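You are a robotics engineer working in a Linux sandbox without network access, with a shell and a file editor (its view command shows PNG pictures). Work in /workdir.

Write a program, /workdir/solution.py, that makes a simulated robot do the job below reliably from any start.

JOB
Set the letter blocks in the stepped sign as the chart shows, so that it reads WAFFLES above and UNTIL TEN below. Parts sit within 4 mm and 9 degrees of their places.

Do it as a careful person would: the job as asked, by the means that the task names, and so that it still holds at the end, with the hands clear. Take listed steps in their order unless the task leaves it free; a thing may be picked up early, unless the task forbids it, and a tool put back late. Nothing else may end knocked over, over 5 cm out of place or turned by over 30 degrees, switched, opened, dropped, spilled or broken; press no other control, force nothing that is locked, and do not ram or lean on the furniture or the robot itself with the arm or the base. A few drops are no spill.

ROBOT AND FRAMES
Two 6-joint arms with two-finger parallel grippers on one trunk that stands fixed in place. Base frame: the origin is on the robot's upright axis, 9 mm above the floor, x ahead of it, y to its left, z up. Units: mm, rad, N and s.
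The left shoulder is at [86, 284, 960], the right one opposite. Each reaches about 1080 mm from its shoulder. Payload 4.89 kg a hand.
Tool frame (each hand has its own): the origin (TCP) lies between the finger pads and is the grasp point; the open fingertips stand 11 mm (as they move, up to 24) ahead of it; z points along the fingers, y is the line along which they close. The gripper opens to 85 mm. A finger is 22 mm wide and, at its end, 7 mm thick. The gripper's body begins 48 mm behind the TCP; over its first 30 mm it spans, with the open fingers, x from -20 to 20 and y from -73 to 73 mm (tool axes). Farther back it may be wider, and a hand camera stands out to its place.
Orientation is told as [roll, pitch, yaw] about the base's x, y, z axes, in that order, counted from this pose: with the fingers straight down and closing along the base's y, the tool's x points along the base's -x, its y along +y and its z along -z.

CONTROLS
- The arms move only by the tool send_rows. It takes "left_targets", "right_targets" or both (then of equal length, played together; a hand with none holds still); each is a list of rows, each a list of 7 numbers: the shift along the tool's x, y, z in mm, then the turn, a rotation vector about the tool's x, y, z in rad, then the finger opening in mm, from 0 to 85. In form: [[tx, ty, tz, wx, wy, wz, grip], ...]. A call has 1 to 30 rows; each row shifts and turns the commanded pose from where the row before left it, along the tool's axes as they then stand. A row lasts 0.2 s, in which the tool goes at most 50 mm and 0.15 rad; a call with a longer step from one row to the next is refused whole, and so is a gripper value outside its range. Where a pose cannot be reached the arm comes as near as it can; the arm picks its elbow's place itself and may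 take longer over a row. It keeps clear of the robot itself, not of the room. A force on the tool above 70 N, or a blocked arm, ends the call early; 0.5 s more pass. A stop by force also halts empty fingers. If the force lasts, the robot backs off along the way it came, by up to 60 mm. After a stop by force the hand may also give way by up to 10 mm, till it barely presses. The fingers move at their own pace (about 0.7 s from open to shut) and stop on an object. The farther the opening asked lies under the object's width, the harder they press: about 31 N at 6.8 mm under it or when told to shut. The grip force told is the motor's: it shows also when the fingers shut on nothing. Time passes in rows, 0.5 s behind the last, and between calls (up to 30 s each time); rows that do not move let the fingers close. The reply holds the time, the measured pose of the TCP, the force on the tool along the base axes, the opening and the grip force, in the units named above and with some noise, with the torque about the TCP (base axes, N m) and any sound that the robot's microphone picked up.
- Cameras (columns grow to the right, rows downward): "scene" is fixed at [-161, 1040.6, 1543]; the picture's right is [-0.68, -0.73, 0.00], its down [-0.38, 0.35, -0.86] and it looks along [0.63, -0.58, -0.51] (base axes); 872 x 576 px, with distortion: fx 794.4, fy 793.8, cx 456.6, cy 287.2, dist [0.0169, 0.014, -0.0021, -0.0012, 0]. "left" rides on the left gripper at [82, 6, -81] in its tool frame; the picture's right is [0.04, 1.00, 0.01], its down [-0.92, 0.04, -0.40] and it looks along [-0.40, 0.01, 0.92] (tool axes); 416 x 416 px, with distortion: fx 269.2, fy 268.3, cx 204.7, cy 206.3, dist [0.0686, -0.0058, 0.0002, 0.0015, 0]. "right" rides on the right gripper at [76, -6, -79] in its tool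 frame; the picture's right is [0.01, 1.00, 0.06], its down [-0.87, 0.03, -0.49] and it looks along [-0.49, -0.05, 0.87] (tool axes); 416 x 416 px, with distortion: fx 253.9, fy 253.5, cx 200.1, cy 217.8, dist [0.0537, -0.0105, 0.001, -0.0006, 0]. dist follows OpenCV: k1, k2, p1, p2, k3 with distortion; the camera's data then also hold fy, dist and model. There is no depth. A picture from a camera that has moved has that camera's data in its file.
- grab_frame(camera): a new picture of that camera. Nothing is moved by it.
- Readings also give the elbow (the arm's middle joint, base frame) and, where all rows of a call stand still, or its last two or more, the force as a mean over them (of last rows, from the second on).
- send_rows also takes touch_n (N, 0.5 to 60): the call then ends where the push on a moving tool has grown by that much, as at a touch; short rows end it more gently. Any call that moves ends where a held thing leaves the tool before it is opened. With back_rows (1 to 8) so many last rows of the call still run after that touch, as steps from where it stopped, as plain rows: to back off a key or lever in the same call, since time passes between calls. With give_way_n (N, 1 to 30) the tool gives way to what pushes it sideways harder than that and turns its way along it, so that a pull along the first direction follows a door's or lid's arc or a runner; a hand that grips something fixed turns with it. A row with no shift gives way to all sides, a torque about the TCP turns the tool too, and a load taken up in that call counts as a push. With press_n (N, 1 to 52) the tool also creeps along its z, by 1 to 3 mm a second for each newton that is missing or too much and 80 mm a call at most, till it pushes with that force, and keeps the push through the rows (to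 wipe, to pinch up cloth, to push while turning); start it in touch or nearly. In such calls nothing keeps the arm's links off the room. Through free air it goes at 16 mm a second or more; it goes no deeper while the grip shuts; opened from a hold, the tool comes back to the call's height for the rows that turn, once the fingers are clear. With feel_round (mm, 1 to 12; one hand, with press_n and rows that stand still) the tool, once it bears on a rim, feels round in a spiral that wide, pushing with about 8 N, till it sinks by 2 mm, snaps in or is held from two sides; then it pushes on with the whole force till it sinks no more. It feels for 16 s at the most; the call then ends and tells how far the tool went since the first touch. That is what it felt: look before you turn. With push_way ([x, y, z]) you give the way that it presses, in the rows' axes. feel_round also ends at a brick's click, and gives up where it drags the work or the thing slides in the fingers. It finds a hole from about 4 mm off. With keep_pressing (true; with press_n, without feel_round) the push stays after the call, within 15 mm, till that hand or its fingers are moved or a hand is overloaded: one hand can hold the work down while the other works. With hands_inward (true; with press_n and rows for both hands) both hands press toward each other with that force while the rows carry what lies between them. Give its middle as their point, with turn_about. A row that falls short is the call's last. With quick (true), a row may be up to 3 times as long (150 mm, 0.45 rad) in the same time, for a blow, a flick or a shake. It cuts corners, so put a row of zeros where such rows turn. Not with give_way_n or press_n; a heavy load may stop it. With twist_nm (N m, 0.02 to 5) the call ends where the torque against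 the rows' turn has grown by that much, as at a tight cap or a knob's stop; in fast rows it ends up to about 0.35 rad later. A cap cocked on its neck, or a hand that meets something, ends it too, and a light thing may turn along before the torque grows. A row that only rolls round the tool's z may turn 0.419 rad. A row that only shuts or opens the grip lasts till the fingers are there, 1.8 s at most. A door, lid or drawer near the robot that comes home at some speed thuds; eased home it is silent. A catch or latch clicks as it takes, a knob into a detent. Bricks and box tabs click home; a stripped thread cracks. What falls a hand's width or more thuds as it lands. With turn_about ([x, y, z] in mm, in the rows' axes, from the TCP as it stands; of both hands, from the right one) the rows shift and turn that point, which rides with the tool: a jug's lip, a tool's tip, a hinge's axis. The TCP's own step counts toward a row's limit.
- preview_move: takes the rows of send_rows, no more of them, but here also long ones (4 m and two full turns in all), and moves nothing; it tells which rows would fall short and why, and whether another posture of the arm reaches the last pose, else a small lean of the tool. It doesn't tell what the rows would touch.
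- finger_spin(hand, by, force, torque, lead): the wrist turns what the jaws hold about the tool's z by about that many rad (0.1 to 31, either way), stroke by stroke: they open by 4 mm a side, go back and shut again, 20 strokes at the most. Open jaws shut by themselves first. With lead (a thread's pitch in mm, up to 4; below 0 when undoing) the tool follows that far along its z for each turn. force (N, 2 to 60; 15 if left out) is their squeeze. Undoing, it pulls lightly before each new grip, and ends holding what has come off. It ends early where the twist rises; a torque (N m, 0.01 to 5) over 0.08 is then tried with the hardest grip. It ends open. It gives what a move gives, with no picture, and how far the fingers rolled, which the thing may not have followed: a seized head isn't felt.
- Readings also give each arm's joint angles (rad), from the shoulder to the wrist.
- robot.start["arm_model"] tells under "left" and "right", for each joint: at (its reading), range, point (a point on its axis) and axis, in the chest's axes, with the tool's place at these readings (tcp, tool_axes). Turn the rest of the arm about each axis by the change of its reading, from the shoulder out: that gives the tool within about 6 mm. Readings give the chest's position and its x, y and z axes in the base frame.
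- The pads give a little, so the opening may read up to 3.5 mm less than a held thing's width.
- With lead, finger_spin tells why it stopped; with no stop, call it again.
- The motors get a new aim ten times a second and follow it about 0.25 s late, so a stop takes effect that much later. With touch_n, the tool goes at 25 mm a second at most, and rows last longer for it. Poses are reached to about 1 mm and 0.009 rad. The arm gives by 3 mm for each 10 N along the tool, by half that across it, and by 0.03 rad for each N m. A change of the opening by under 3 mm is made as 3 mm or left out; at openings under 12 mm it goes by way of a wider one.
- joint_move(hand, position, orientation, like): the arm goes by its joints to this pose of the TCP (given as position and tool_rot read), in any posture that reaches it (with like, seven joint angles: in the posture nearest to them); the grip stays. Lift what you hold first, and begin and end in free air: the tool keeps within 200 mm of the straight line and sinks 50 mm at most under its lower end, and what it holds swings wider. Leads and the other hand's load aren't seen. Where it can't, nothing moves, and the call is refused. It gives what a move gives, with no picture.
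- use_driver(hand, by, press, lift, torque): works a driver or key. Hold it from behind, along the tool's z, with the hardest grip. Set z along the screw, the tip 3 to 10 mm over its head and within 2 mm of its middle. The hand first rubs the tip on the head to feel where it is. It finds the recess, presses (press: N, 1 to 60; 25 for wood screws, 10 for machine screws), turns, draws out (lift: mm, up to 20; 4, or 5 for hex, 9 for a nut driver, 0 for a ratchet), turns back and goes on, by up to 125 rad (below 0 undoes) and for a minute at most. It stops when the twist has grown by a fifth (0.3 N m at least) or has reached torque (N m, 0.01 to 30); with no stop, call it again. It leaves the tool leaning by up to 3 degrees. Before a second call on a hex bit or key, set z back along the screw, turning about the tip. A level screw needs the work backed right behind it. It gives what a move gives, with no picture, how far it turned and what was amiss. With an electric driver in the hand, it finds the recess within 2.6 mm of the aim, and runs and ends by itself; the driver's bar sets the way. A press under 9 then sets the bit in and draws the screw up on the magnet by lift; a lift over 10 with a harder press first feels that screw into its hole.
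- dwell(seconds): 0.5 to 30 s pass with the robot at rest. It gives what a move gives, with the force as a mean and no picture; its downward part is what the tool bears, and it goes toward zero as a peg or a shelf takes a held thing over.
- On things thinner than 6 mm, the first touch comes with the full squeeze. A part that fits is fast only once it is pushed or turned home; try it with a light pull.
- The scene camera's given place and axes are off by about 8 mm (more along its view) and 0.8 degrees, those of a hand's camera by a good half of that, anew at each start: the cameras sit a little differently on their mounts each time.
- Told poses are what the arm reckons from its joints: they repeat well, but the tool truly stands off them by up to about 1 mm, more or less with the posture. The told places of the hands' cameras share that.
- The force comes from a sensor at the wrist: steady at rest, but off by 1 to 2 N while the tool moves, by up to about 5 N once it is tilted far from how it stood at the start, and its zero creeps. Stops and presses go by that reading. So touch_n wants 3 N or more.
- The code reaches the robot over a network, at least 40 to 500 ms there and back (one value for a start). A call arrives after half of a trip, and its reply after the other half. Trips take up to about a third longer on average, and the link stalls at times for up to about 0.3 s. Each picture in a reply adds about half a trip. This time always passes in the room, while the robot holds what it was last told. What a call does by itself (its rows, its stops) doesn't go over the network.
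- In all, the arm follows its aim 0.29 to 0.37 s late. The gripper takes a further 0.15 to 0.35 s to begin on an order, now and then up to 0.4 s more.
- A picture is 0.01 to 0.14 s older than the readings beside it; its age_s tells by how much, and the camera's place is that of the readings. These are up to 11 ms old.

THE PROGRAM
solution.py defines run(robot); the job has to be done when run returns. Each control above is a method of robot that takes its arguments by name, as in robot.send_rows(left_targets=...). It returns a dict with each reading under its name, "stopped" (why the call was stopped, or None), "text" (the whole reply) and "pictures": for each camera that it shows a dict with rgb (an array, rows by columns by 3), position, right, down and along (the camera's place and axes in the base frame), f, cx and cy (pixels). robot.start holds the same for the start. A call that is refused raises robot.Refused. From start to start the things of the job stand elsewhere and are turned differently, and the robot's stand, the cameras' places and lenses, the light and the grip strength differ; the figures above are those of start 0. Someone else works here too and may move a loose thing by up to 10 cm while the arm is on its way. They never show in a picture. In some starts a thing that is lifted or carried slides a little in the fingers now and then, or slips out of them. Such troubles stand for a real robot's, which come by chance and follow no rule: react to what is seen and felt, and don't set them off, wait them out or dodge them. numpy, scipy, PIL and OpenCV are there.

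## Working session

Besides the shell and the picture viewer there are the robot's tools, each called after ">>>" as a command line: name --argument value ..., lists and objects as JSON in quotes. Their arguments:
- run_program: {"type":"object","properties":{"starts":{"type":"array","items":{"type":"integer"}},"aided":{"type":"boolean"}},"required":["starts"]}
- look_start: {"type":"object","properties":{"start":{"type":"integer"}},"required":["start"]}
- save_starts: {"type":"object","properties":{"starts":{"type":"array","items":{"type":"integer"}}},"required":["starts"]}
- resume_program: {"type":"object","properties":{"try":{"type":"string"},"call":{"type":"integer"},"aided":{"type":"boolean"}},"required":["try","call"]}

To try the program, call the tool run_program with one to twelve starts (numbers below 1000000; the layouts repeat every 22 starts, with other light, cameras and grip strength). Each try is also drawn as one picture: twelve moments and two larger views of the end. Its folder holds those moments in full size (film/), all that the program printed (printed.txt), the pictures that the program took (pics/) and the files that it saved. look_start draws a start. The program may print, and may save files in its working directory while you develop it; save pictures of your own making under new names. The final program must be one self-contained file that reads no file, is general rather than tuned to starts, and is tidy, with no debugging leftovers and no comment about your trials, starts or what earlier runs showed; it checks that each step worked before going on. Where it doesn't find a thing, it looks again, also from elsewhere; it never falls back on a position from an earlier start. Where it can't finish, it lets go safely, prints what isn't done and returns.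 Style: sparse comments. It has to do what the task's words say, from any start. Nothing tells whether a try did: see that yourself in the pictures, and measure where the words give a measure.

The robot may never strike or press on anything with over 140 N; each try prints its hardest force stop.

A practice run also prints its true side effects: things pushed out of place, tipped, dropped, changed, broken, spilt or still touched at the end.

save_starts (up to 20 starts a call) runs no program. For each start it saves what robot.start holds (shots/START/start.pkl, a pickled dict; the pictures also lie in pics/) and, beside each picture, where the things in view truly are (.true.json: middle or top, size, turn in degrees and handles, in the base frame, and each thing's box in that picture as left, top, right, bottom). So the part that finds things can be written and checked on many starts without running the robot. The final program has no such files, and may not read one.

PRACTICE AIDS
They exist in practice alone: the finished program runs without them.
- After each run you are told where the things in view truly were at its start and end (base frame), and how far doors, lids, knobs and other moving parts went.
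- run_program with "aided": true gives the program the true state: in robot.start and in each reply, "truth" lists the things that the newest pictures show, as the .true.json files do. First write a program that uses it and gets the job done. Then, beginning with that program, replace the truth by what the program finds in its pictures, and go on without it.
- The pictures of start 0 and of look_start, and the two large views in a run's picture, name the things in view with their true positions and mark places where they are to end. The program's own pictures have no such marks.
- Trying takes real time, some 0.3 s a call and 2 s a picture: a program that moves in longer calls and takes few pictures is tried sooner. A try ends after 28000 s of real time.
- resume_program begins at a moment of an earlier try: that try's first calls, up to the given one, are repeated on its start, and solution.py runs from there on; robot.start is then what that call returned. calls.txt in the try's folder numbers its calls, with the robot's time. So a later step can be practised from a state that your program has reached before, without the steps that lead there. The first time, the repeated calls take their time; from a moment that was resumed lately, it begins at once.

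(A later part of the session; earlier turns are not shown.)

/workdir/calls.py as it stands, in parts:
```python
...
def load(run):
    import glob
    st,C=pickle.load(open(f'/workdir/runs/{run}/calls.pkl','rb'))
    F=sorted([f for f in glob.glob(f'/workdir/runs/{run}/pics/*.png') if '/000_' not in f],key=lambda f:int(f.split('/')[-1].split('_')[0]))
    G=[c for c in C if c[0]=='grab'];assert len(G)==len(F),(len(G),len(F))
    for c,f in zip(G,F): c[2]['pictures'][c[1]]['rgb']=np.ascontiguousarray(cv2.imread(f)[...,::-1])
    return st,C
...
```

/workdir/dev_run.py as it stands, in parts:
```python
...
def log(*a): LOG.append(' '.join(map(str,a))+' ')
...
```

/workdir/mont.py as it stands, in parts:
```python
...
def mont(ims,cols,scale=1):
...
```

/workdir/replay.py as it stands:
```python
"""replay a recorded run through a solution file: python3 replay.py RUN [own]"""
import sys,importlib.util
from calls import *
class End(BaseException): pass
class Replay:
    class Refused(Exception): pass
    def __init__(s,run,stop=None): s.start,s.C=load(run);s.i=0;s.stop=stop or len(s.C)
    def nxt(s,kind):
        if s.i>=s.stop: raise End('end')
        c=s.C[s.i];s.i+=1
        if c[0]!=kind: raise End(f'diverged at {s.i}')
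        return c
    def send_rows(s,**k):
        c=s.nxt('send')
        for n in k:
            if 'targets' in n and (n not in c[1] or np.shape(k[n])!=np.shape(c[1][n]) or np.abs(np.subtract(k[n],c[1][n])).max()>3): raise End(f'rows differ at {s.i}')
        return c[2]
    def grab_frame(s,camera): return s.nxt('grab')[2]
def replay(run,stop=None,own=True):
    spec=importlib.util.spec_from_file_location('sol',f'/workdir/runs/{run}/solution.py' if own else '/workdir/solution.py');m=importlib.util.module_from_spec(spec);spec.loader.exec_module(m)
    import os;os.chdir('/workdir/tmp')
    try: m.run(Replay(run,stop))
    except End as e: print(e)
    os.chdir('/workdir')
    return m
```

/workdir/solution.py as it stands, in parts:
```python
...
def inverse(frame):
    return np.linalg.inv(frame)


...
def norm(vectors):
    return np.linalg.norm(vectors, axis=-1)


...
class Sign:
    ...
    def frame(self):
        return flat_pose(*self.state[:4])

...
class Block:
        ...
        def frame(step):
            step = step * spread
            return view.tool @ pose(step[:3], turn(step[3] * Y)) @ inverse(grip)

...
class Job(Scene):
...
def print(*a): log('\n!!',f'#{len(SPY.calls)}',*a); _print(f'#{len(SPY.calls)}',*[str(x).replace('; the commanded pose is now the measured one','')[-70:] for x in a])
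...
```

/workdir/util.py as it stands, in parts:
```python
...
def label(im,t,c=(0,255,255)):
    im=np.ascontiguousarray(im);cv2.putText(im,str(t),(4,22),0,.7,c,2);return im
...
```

View /workdir/runs/020_start121/film.png

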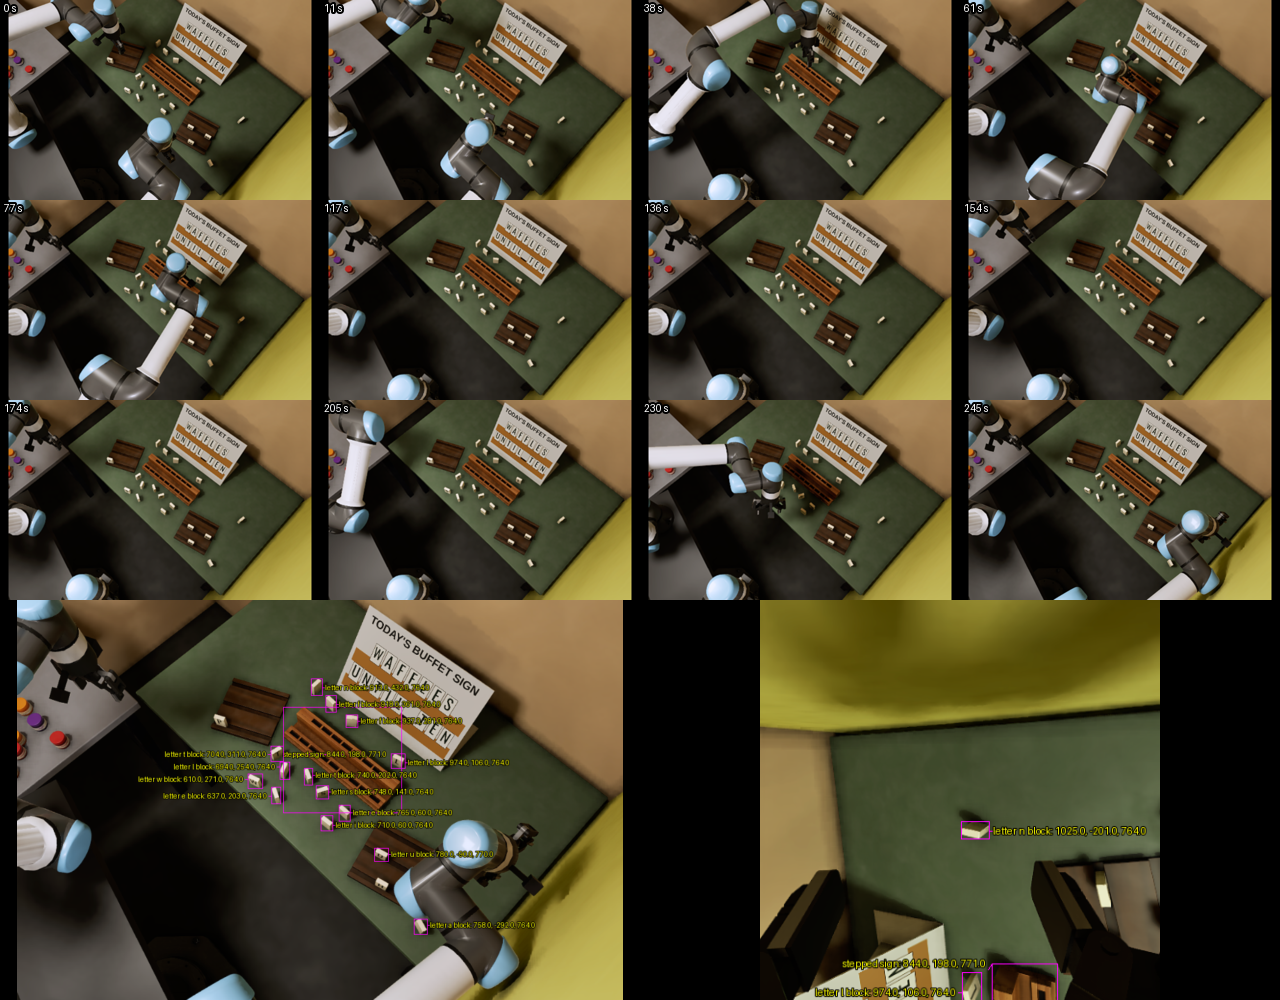

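View /workdir/tmp/m.png

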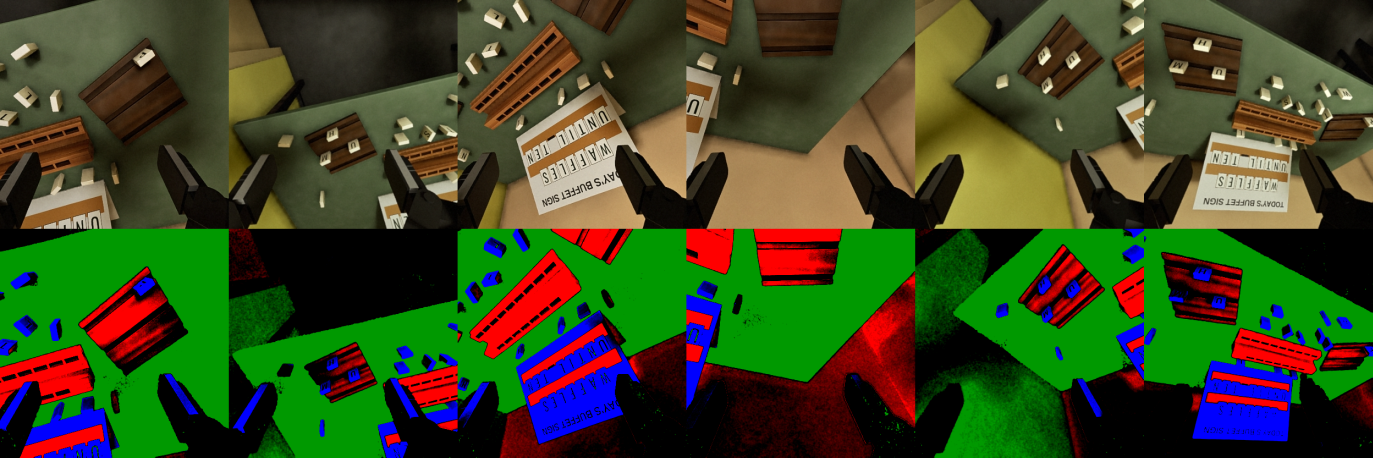

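```bash
cd /workdir && cat > lg.sh <<'E'
#!/bin/bash
# lg.sh RUN [from line] [count]
sed 's/suspects \[[^a-z]*\]/susp/g; s/held \[[^]]*\] [-0-9.]*/h/g; s/np.int64//g' runs/$1/log.txt | tail -n +${2:-1} | head -${3:-60} | cut -c1-${4:-300}
E
chmod +x lg.sh; ./lg.sh 020_start123 17 18 420; echo; ./lg.sh 020_start126 1 60 | grep -v "not where" | awk 'NR<9||NR>22'; python3 calls.py 020_start131 305 330 q
```

```text
#362 NoneNone r c5.1 w32 t30 tw0.0 F see 0.5 0.00 1.00 h 0.94 cov 0 down 1.1 see 1.2 0.00 0.95 
#376 I3 l c0.0 w12 t1 tw0.0 F see 1.3 0.00 0.93 h 0.87 sign 0.94 sign 0.91 in -0.8 [-0.  0.  0.] 
#390 S15 l c1.6 w12 t30 tw0.0 F see 2.5 0.02 0.88 h 0.80 sign 0.81 sign 0.88 in 10.0 [ 0. -0.  1.] WORKED 10.0 h 0.79 sign 0.82 sign 0.78 in 10.3 [ 1. -0.  1.] WORKED 10.4 
!! #409 Setback: a block would not go into its pocket h 0.81 cov 0 down 0.5 see 1.3 0.01 0.95 susp 2 askew [866. -12. 825.] [-0.42 -0.39  0.2  -0.44 -0.23 -0.4  -0.37 -0.43] [] 
#428 L13 r c4.9 w12 t23 tw0.0 [837. 218.] see 1.7 0.01 0.82 h 0.71 cov 54 
!! #436 Setback: something lies where a block was to go h 0.81 cov 0 down 0.1 see 1.0 0.01 0.79 sign 0.96 susp 1 
#462 S15 l c7.0 w32 t45 tw0.0 [916. 163.] see 1.5 0.02 0.86 h 0.81 cov 0 down 6.8 see 1.3 0.02 0.85 
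#473 S15 l c1.6 w12 t30 tw0.0 F see 2.4 0.00 0.96 h 0.69 sign 0.79 sign 0.84 in 10.2 [0. 0. 1.] WORKED 10.2 h 0.77 sign 0.84 sign 0.82 in 10.4 [ 1. -0.  1.] WORKED 10.4 
!! #492 Setback: a block would not go into its pocket h 0.74 cov 0 down -0.1 see 0.3 0.01 1.00 susp 1 
#510 S15 l c1.6 w12 t30 tw0.0 F see 0.5 0.01 0.98 
!! #517 Setback: the left hand did not arrive (stopped in row 19 (left hand): the held thing left the tool; the commanded pose is now the measured one) susp 2 askew [1068.  127.  759.] [0.87 0.87 0.6  0.87 0.87 0.66 0.87 0.54] [0.92 0.92 0.37 0.92 0.92 0.4  0.92 0.39] 
#532 S15 l c12.6 w47 t23 tw0.0 [709. 542.] see 1.0 0.00 0.91 h 0.84 cov 0 down 2.0 see 0.8 0.00 0.79 
#545 L13 r c5.3 w12 t38 tw0.0 [916. 163.] see 0.7 0.02 0.90 
!! #552 Setback: the right hand did not arrive (stopped in row 18 (right hand): the held thing left the tool; the commanded pose is now the measured one) askew [ 864. -207.  751.] [3.54 3.53 3.55 3.54 3.55 3.5  3.47 3.55] [0.89 0.89 0.89 0.89 0.89 0.5  0.62 0.89] susp 1 
#566 E14 l c4.8 w12 t15 tw0.0 [873. 583.] see 3.1 0.02 0.78 
!! #573 Setback: the left hand did not arrive (stopped in row 18 (left hand): the held thing left the tool; the commanded pose is now the measured one) askew [913. 622. 737.] [3.42 3.41 3.4  3.42 3.41 3.39 3.41 3.42] [0.94 0.94 0.94 0.94 0.94 0.94 0.94 0.94] susp 2 
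#586 F12 l c0.3 w12 t1 tw0.0 F see 1.3 0.02 0.94 h 0.85 sign 0.97 sign 0.87 in -1.5 [ 0.  0. -0.] 
#599 F11 l c0.0 w12 t1 tw0.0 F see 1.3 0.04 0.95 h 0.92 sign 0.95 sign 0.91 in -1.1 [0. 0. 1.] 

cal [4, 4] [[894.5  195.45 740.95   4.84   0.93]
 [894.72 195.19 740.6    4.83   0.94]] susp 0 29 views AEEFFHILLMNNPSTTUW 
#68 N8 l c0.4 w11 t1 tw0.0 F see 0.5 0.00 0.87 h 0.66 sign 0.99 sign 0.99 in 1.3 [-1. -0.  3.] 
#81 E7 l c0.0 w11 t1 tw0.0 F see 0.8 0.04 0.78 h 0.69 sign 0.99 sign 0.97 in 1.2 [-0. -1.  5.] 
#94 T6 l c0.3 w11 t1 tw0.0 F see 1.0 0.02 0.94 h 0.60 sign 0.99 sign 0.95 in 0.9 [-4. -0.  4.] 
#107 L4 l c0.0 w11 t1 tw0.0 F see 0.7 0.02 0.96 h 0.74 sign 0.99 sign 0.96 in 1.1 [-1. -1.  5.] 
#120 I3 l c0.0 w11 t1 tw0.0 F see 0.5 0.01 0.80 h 0.56 sign 0.95 sign 0.91 in 1.2 [-0. -2.  7.] 
#133 T2 l c4.3 w30 t15 tw0.0 [725. 253.] see 0.4 0.02 0.89 
#263 T2 l c4.3 w30 t15 tw0.0 [746.  43.] see 1.7 0.01 0.88 
#271 T2 l c4.3 w30 t15 tw0.0 [746.  43.] see 1.3 0.03 0.82 
#378 S15 l c1.2 w11 t23 tw0.0 F see 0.7 0.01 0.80 h 0.72 sign 0.79 sign 0.80 in 1.1 [ 2. -2.  7.] 
#391 E14 l c2.4 w11 t38 tw0.0 F see 1.6 0.03 0.90 h 0.72 sign 0.98 sign 0.94 in 11.7 [ 0. -1.  1.] WORKED 11.8 h 0.70 sign 0.97 sign 0.97 in 12.1 [-1. -0.  2.] WORKED 11.9 
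!! #410 Setback: a block would not go into its pocket h 0.69 cov 0 down 0.7 see 4.9 0.00 0.84 susp 0 
#421 E14 l c1.0 w11 t15 tw0.0 F see 2.3 0.02 0.83 h 0.64 sign 0.94 sign 0.97 in 1.4 [-0. -2.  6.] 
#434 L13 l c0.6 w11 t8 tw0.0 F see 0.8 0.01 0.99 h 0.56 sign 0.91 sign 0.97 in 1.1 [-3. -0.  4.] 
#447 F12 l c0.1 w11 t1 tw0.0 F see 0.7 0.02 1.00 h 0.60 sign 0.87 sign 0.96 in 0.8 [ 0. -1.  5.] 
#460 F11 l c0.0 w11 t1 tw0.0 F see 0.5 0.01 0.83 h 0.64 sign 0.89 sign 0.98 in 0.7 [ 1. -1.  4.] 
#473 A10 r c4.3 w30 t15 tw0.0 [741.  88.] see 0.1 0.03 0.96 h 0.65 cov 0 down -0.1 see 0.1 0.01 0.85 
#485 A10 l c0.0 w11 t1 tw0.0 F see 0.3 0.02 0.96 h 0.61 sign 0.86 sign 0.97 in 1.2 [ 1. -1.  7.] 
#499 W9 l c0.0 w11 t1 tw0.0 F see 0.9 0.00 0.96 h 0.61 sign 0.90 sign 0.94 in 1.0 [ 0. -0.  5.] sign 0.69 
back UNILIENWAFFLFS 6 0.63/0.9/0.01 0.64/0.8/0.03 0.58/1.6/0.01 0.58/1.2/0.02 0.55/1.3/0.07 0.62/0.3/0.04 0.60/1.4/0.05 0.54/0.5/0.02 0.56/0.6/0.02 0.47/1.3/0.03 0.46/1.1/0.03 0.60/1.1/0.08 0.64/0.5/0.03 0.59/1.2/0.03 sign 0.65 susp 2 askew [877. 124. 787.] [0.77 0.86 0.87 0.85 0.73 0.85 0.74 0.73] 
#569 NoneNone l c4.8 w11 t60 tw0.0 F see 1.7 0.01 0.86 h 0.41 cov 0 down -2.6 see 3.0 0.00 0.91 
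#588 T6 l c4.3 w30 t15 tw0.0 [741.  88.] see 1.9 0.01 0.92 
#630 NoneNone l c10.7 w11 t1 tw0.0 [741.  88.] see 4.0 0.00 0.85 h 0.61 cov 0 down 14.3 see 1.9 0.01 0.64 
#649 T6 l c4.3 w30 t15 tw0.0 [731. 193.] see 1.5 0.00 0.81 
#657 T6 l c4.3 w30 t15 tw0.0 [741.  88.] see 1.6 0.02 0.78 
#665 T6 l c4.3 w30 t15 tw0.0 [741.  88.] see 1.4 0.01 0.87 
```

View /workdir/tmp/m.png

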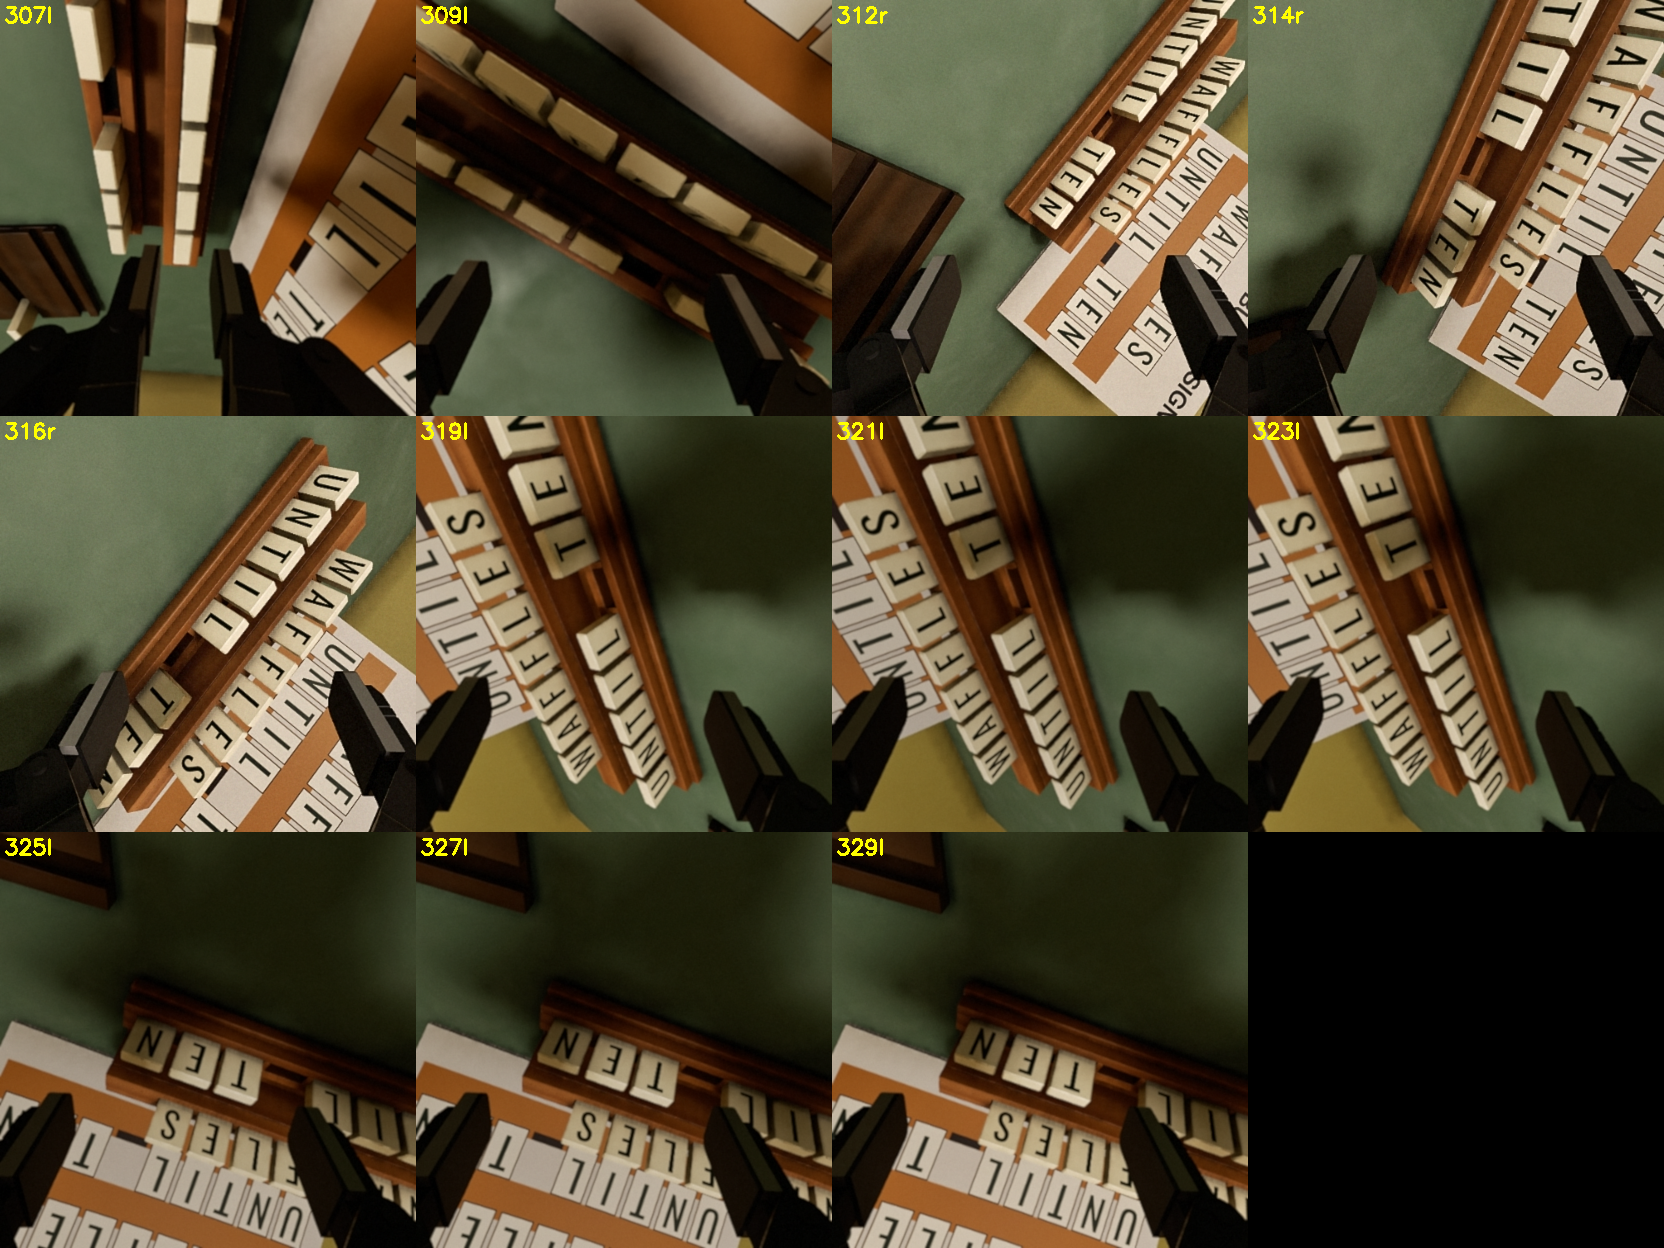

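```bash
cd /workdir && cat > t_ins.py <<'E'
"""replay, printing estimate vs truth at each track_sign / work_in"""
from replay import *
import replay as R,importlib.util,os
run=sys.argv[1];stop=int(sys.argv[2]);first=int(sys.argv[3]) if len(sys.argv)>3 else 0
spec=importlib.util.spec_from_file_location('sol',f'/workdir/runs/{run}/solution.py');m=importlib.util.module_from_spec(spec);spec.loader.exec_module(m)
rp=Replay(run,stop);m._print=lambda *a:None
def tr(name,near):
    for c in rp.C[rp.i-1::-1]:
        T=[t for t in c[2].get('truth') or [] if name in t['name'] and 'centre' in t]
        if T: return min(T,key=lambda t:m.norm(t['centre']-near))
ow=m.Job.work_in
def wi(s,arm,tool,wide):
    g=s.move.grip;b=arm.tool@m.inverse(g);t=tr('block',b[:3,3]);sg=tr('sign',b[:3,3]);A=s.sign.frame[:3,:3];i=rp.i
    eye=(arm.tool@arm.mount)[:3,3]
    r=ow(s,arm,tool,wide)
    if i>first and (tool[2,2]>-.95 or not r): print(i,arm.name[0],'tilt',round(np.degrees(np.arccos(-tool[2,2]))),'eye',((eye-b[:3,3])@A).round(),'block est-true',((b[:3,3]-t['centre'])@A).round(1),'sign est-true',((s.sign.state[:3]+[0,0,31*s.sign.scale]-sg['centre'])@A).round(1),round(np.degrees(s.sign.state[3])%360-sg['yaw']%360,1),r)
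    return r
m.Job.work_in=wi
ot=m.Job.track_sign
def ts(s,v,bl=()):
    b=s.sign.state;ot(s,v,bl)
    if m.norm((b-s.sign.state)[:3])>2.5 and rp.i>first: print(rp.i,'jump',((s.sign.state-b)[:3]@s.sign.frame[:3,:3]).round(1),'z',(s.sign.state[2]-s.table.height).round(1))
m.Job.track_sign=ts
os.chdir('tmp')
try: m.run(rp)
except End as e: print(e)
E
(python3 t_ins.py 020_start131 311; python3 t_ins.py 020_start126 520 270) > tmp/o1 & python3 t_ins.py 020_start123 500 > tmp/o2; wait; cat tmp/o1 tmp/o2; python3 - <<'E'
import pickle
st,C=pickle.load(open('runs/020_start123/calls.pkl','rb'));last=None
for i,c in enumerate(C,1):
    for t in c[2].get('truth') or []:
        if t['name']=='stepped sign' and (t['centre'],t['yaw'])!=last: last=(t['centre'],t['yaw']);print(i,last)
E
./lg.sh 020_start123 35 16 330
```

```text
210 l tilt 23 eye [-110.   -4.   71.] block est-true [0.9 0.3 0.4] sign est-true [-1.   0.5  0.8] -0.2 True
309 jump [ 2.4 -0.5 -5.5] z -4.1
end
387 l tilt 23 eye [ 43.  -5. 137.] block est-true [0.3 0.2 0. ] sign est-true [ 0.2 -1.1 -1.2] 0.3 True
400 l tilt 38 eye [-128.    5.   44.] block est-true [-1.6 -0.6 -0.8] sign est-true [ 1.8 -0.8 -1.1] 0.1 False
407 l tilt 38 eye [-128.    5.   44.] block est-true [-1.2 -0.1 -0.5] sign est-true [ 1.7 -0.8 -1.1] 0.1 False
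end
87 jump [-0.4 -1.2  3. ] z 3.0
89 l tilt 53 eye [-26.   1. 147.] block est-true [-1.   0.8 -0.7] sign est-true [-1.1 -1.2  1.2] 0.1 True
102 l tilt 37 eye [-127.   -1.   45.] block est-true [ 3.2 -0.5  0.3] sign est-true [-0.7 -0.6  0.8] -0.2 False
109 l tilt 37 eye [-127.   -1.   44.] block est-true [ 2.6 -0.2 -0.7] sign est-true [-0.7 -0.6  0.8] -0.2 False
155 l tilt 38 eye [-126.   -0.   45.] block est-true [ 2.2 -0.2  2.7] sign est-true [-0.6 -0.6  0.8] -0.1 False
163 l tilt 38 eye [-126.   -1.   44.] block est-true [ 1.1 -0.1  2.9] sign est-true [-0.1 -0.7  0.8] -0.2 False
178 jump [-1.2  0.7 -2.1] z -1.1
215 l tilt 38 eye [-127.   -1.   46.] block est-true [ 2.  -0.5  1.2] sign est-true [-0.7 -0.6  0.7] 0.7 True
228 l tilt 30 eye [-122.   -1.   61.] block est-true [ 1.6 -0.4 -0.5] sign est-true [-0.5 -0.6  0.7] 0.7 True
399 l tilt 30 eye [-123.   -1.   60.] block est-true [ 2.3  0.4 -1. ] sign est-true [-0.7 -0.7  1.6] 0.6 False
406 l tilt 30 eye [-123.   -1.   60.] block est-true [ 3.1 -0.1 -0.1] sign est-true [-0.8 -0.7  1.4] 0.7 False
445 jump [-0.2  0.4 -2.8] z -1.2
480 jump [ 0.2 -0.3  2.7] z 1.5
482 l tilt 30 eye [-121.   -1.   61.] block est-true [ 2.8 -0.2 -0.1] sign est-true [-0.9 -0.7  1.5] 0.6 False
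489 l tilt 30 eye [-122.   -1.   60.] block est-true [ 2.5 -0.3 -0.4] sign est-true [-0.6 -0.6  1.2] 0.7 False
end
1 ([885.0, 32.0, 762.0], 4.0)
157 ([884.0, 32.0, 762.0], 4.0)
167 ([884.0, 32.0, 762.0], 3.0)
919 ([888.0, 32.0, 762.0], 3.0)
1007 ([888.0, 25.0, 762.0], 2.0)
1010 ([861.0, 3.0, 762.0], 4.0)
1098 ([857.0, -12.0, 762.0], 8.0)
1120 ([878.0, -38.0, 762.0], 18.0)
1124 ([877.0, -38.0, 762.0], 18.0)
1126 ([881.0, -40.0, 762.0], 18.0)
1169 ([853.0, -46.0, 762.0], 19.0)
#612 A10 l c0.0 w12 t1 tw0.0 F see 0.8 0.02 0.96 h 0.86 sign 0.94 sign 0.94 in -0.2 [-5.  1.  3.] 
#625 W9 l c0.0 w12 t1 tw0.0 F see 0.4 0.07 1.00 h 0.86 sign 0.89 sign 0.90 in -1.1 [1. 1. 3.] 
#638 S15 l c6.4 w12 t45 tw0.0 [745. 227.] see 0.4 0.00 0.99 h 0.86 cov 1 down 1.8 see 8.5 0.05 0.67 
!! #650 Setback: a block is not where it was sign 0.93 susp 2 
#662 S15 l c1.6 w12 t30 tw0.0 F see 2.4 0.01 0.95 h 0.72 sign 0.75 sign 0.77 in 10.1 [ 0. -1.  1.] WORKED -1.8 
#676 NoneNone l c5.7 w32 t60 tw0.0 F see 4.0 0.00 1.00 h 0.89 cov 0 down -1.0 see 0.4 0.02 0.86 
#689 L13 l c1.4 w12 t8 tw0.0 F see 0.5 0.00 0.95 h 0.87 sign 0.88 sign 0.81 in 1.7 [0. 0. 6.] 
#702 NoneNone l c5.2 w32 t53 tw0.0 F see 3.1 0.02 0.89 h 0.79 cov 0 down -1.3 see 1.0 0.01 0.99 
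#715 E14 l c1.3 w12 t23 tw0.0 F see 1.4 0.01 0.94 h 0.90 sign 0.88 sign 0.97 in 10.5 [ 1. -1.  1.] WORKED 10.3 h 0.87 sign 0.86 sign 0.92 in 9.8 [ 1. -1.  1.] WORKED 9.8 
!! #734 Setback: a block would not go into its pocket h 0.79 cov 0 down 1.1 see 0.6 0.01 0.95 susp 1 sign 0.85 susp 0 
#793 E14 l c1.3 w12 t23 tw0.0 F see 2.5 0.01 0.93 h 0.92 sign 0.87 sign 0.96 in 2.4 [2. 0. 8.] sign 0.80 
back ??II???NM?????S 38 0.40/1.3/3.14 0.58/0.5/0.00 0.61/0.3/3.14 0.63/0.7/0.04 0.64/0.7/3.14 0.63/1.4/3.14 0.54/0.8/0.01 0.65/0.8/3.14 0.47/0.6/0.01 0.46/1.2/0.01 0.45/2.0/0.00 0.47/1.0/3.14 0.41/0.8/3.14 0.39/0.8/0.07 0.34/1.0/0.20 sign 0.36 
!! #887 Setback: the sign is no longer where it was sign 0.56 sign 0.58 susp 12 askew [786.  -2. 786.] [2.04 2.06 2.03 2.05 2.05 2.04 1.81 1.92] [0.63 0.68 0.66 0.65 0.66 0.66 0.38 0.65] askew [768.  53. 813.] [2.15 2.33 2.31 1.94 2.33 1.93 2.33 2.31] [0.33 0.58 0.57 0.37 0.57 0.41 0.61 0.6 ] askew [828.  57. 814.] [1.93 1.83 1.
#950 NoneNone l c4.4 w12 t60 tw0.0 F see 9.3 0.04 0.52 
!! #952 Setback: a block is not where it was sign 0.49 
!! #955 Setback: the sign is no longer where it was sign 0.29 
```

```bash
cd /workdir && ./lg.sh 020_start127 9 4 330; cat > moves.py <<'E'
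"""moves.py RUN: truth jumps of things not near a shut hand"""
import pickle,sys,numpy as np
for run in sys.argv[1:]:
    st,C=pickle.load(open(f'runs/{run}/calls.pkl','rb'));seen={};last=st;grabs=[]
    for i,c in enumerate(C,1):
        if c[0]=='send': last=c[2];continue
        for t in c[2].get('truth') or []:
            if 'centre' not in t: continue
            p=np.array(t['centre']);L=seen.setdefault(t['name'],[])
            hand=min(np.linalg.norm(p-last[n+'_position']) for n in('left','right') if 1)
            shut=min(last['left_finger_gap'],last['right_finger_gap'])
            if L and min(np.linalg.norm(p-q) for q in L)>8 and hand>45 and i>60 and abs(p[2]-L[0][2])<8: print(run,i,t['name'],p,'hand',round(hand),'first',L[0])
            L.append(p)
E
python3 moves.py 020_start127 | head; python3 - <<'E'
from calls import *
ims=[]
for r,ns in (('020_start126',(135,143)),('020_start127',(175,177))):
    st,C=load(r)
    for n in ns:
        if C[n-1][0]=='grab': ims.append(label(C[n-1][2]['pictures'][C[n-1][1]]['rgb'][...,::-1],n))
cv2.imwrite('tmp/m.png',mont(ims,4,.8))
E
```

```text
#144 T6 l c0.0 w11 t1 tw0.0 F see 1.5 0.00 0.95 h 0.69 sign 0.92 sign 0.97 in 0.3 [-0. -1.  6.] 
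#157 E7 r c0.0 w11 t1 tw0.0 F see 0.4 0.00 0.91 h 0.82 sign 0.98 sign 0.96 in -0.0 [0. 0. 4.] 
#173 N8 r c4.6 w11 t38 tw0.0 [ 911. -203.] see 5.2 0.39 0.45 
!! #175 Setback: a block is not where it was susp 0 
020_start127 88 letter i block [ 911. -202.  755.] hand 101 first [ 748. -451.  755.]
020_start127 190 letter n block [ 913. -203.  755.] hand 103 first [715. 138. 755.]
020_start127 277 letter l block [693. -66. 755.] hand 93 first [ 928. -110.  755.]
020_start127 312 letter s block [707.  14. 755.] hand 242 first [694. 376. 755.]
```

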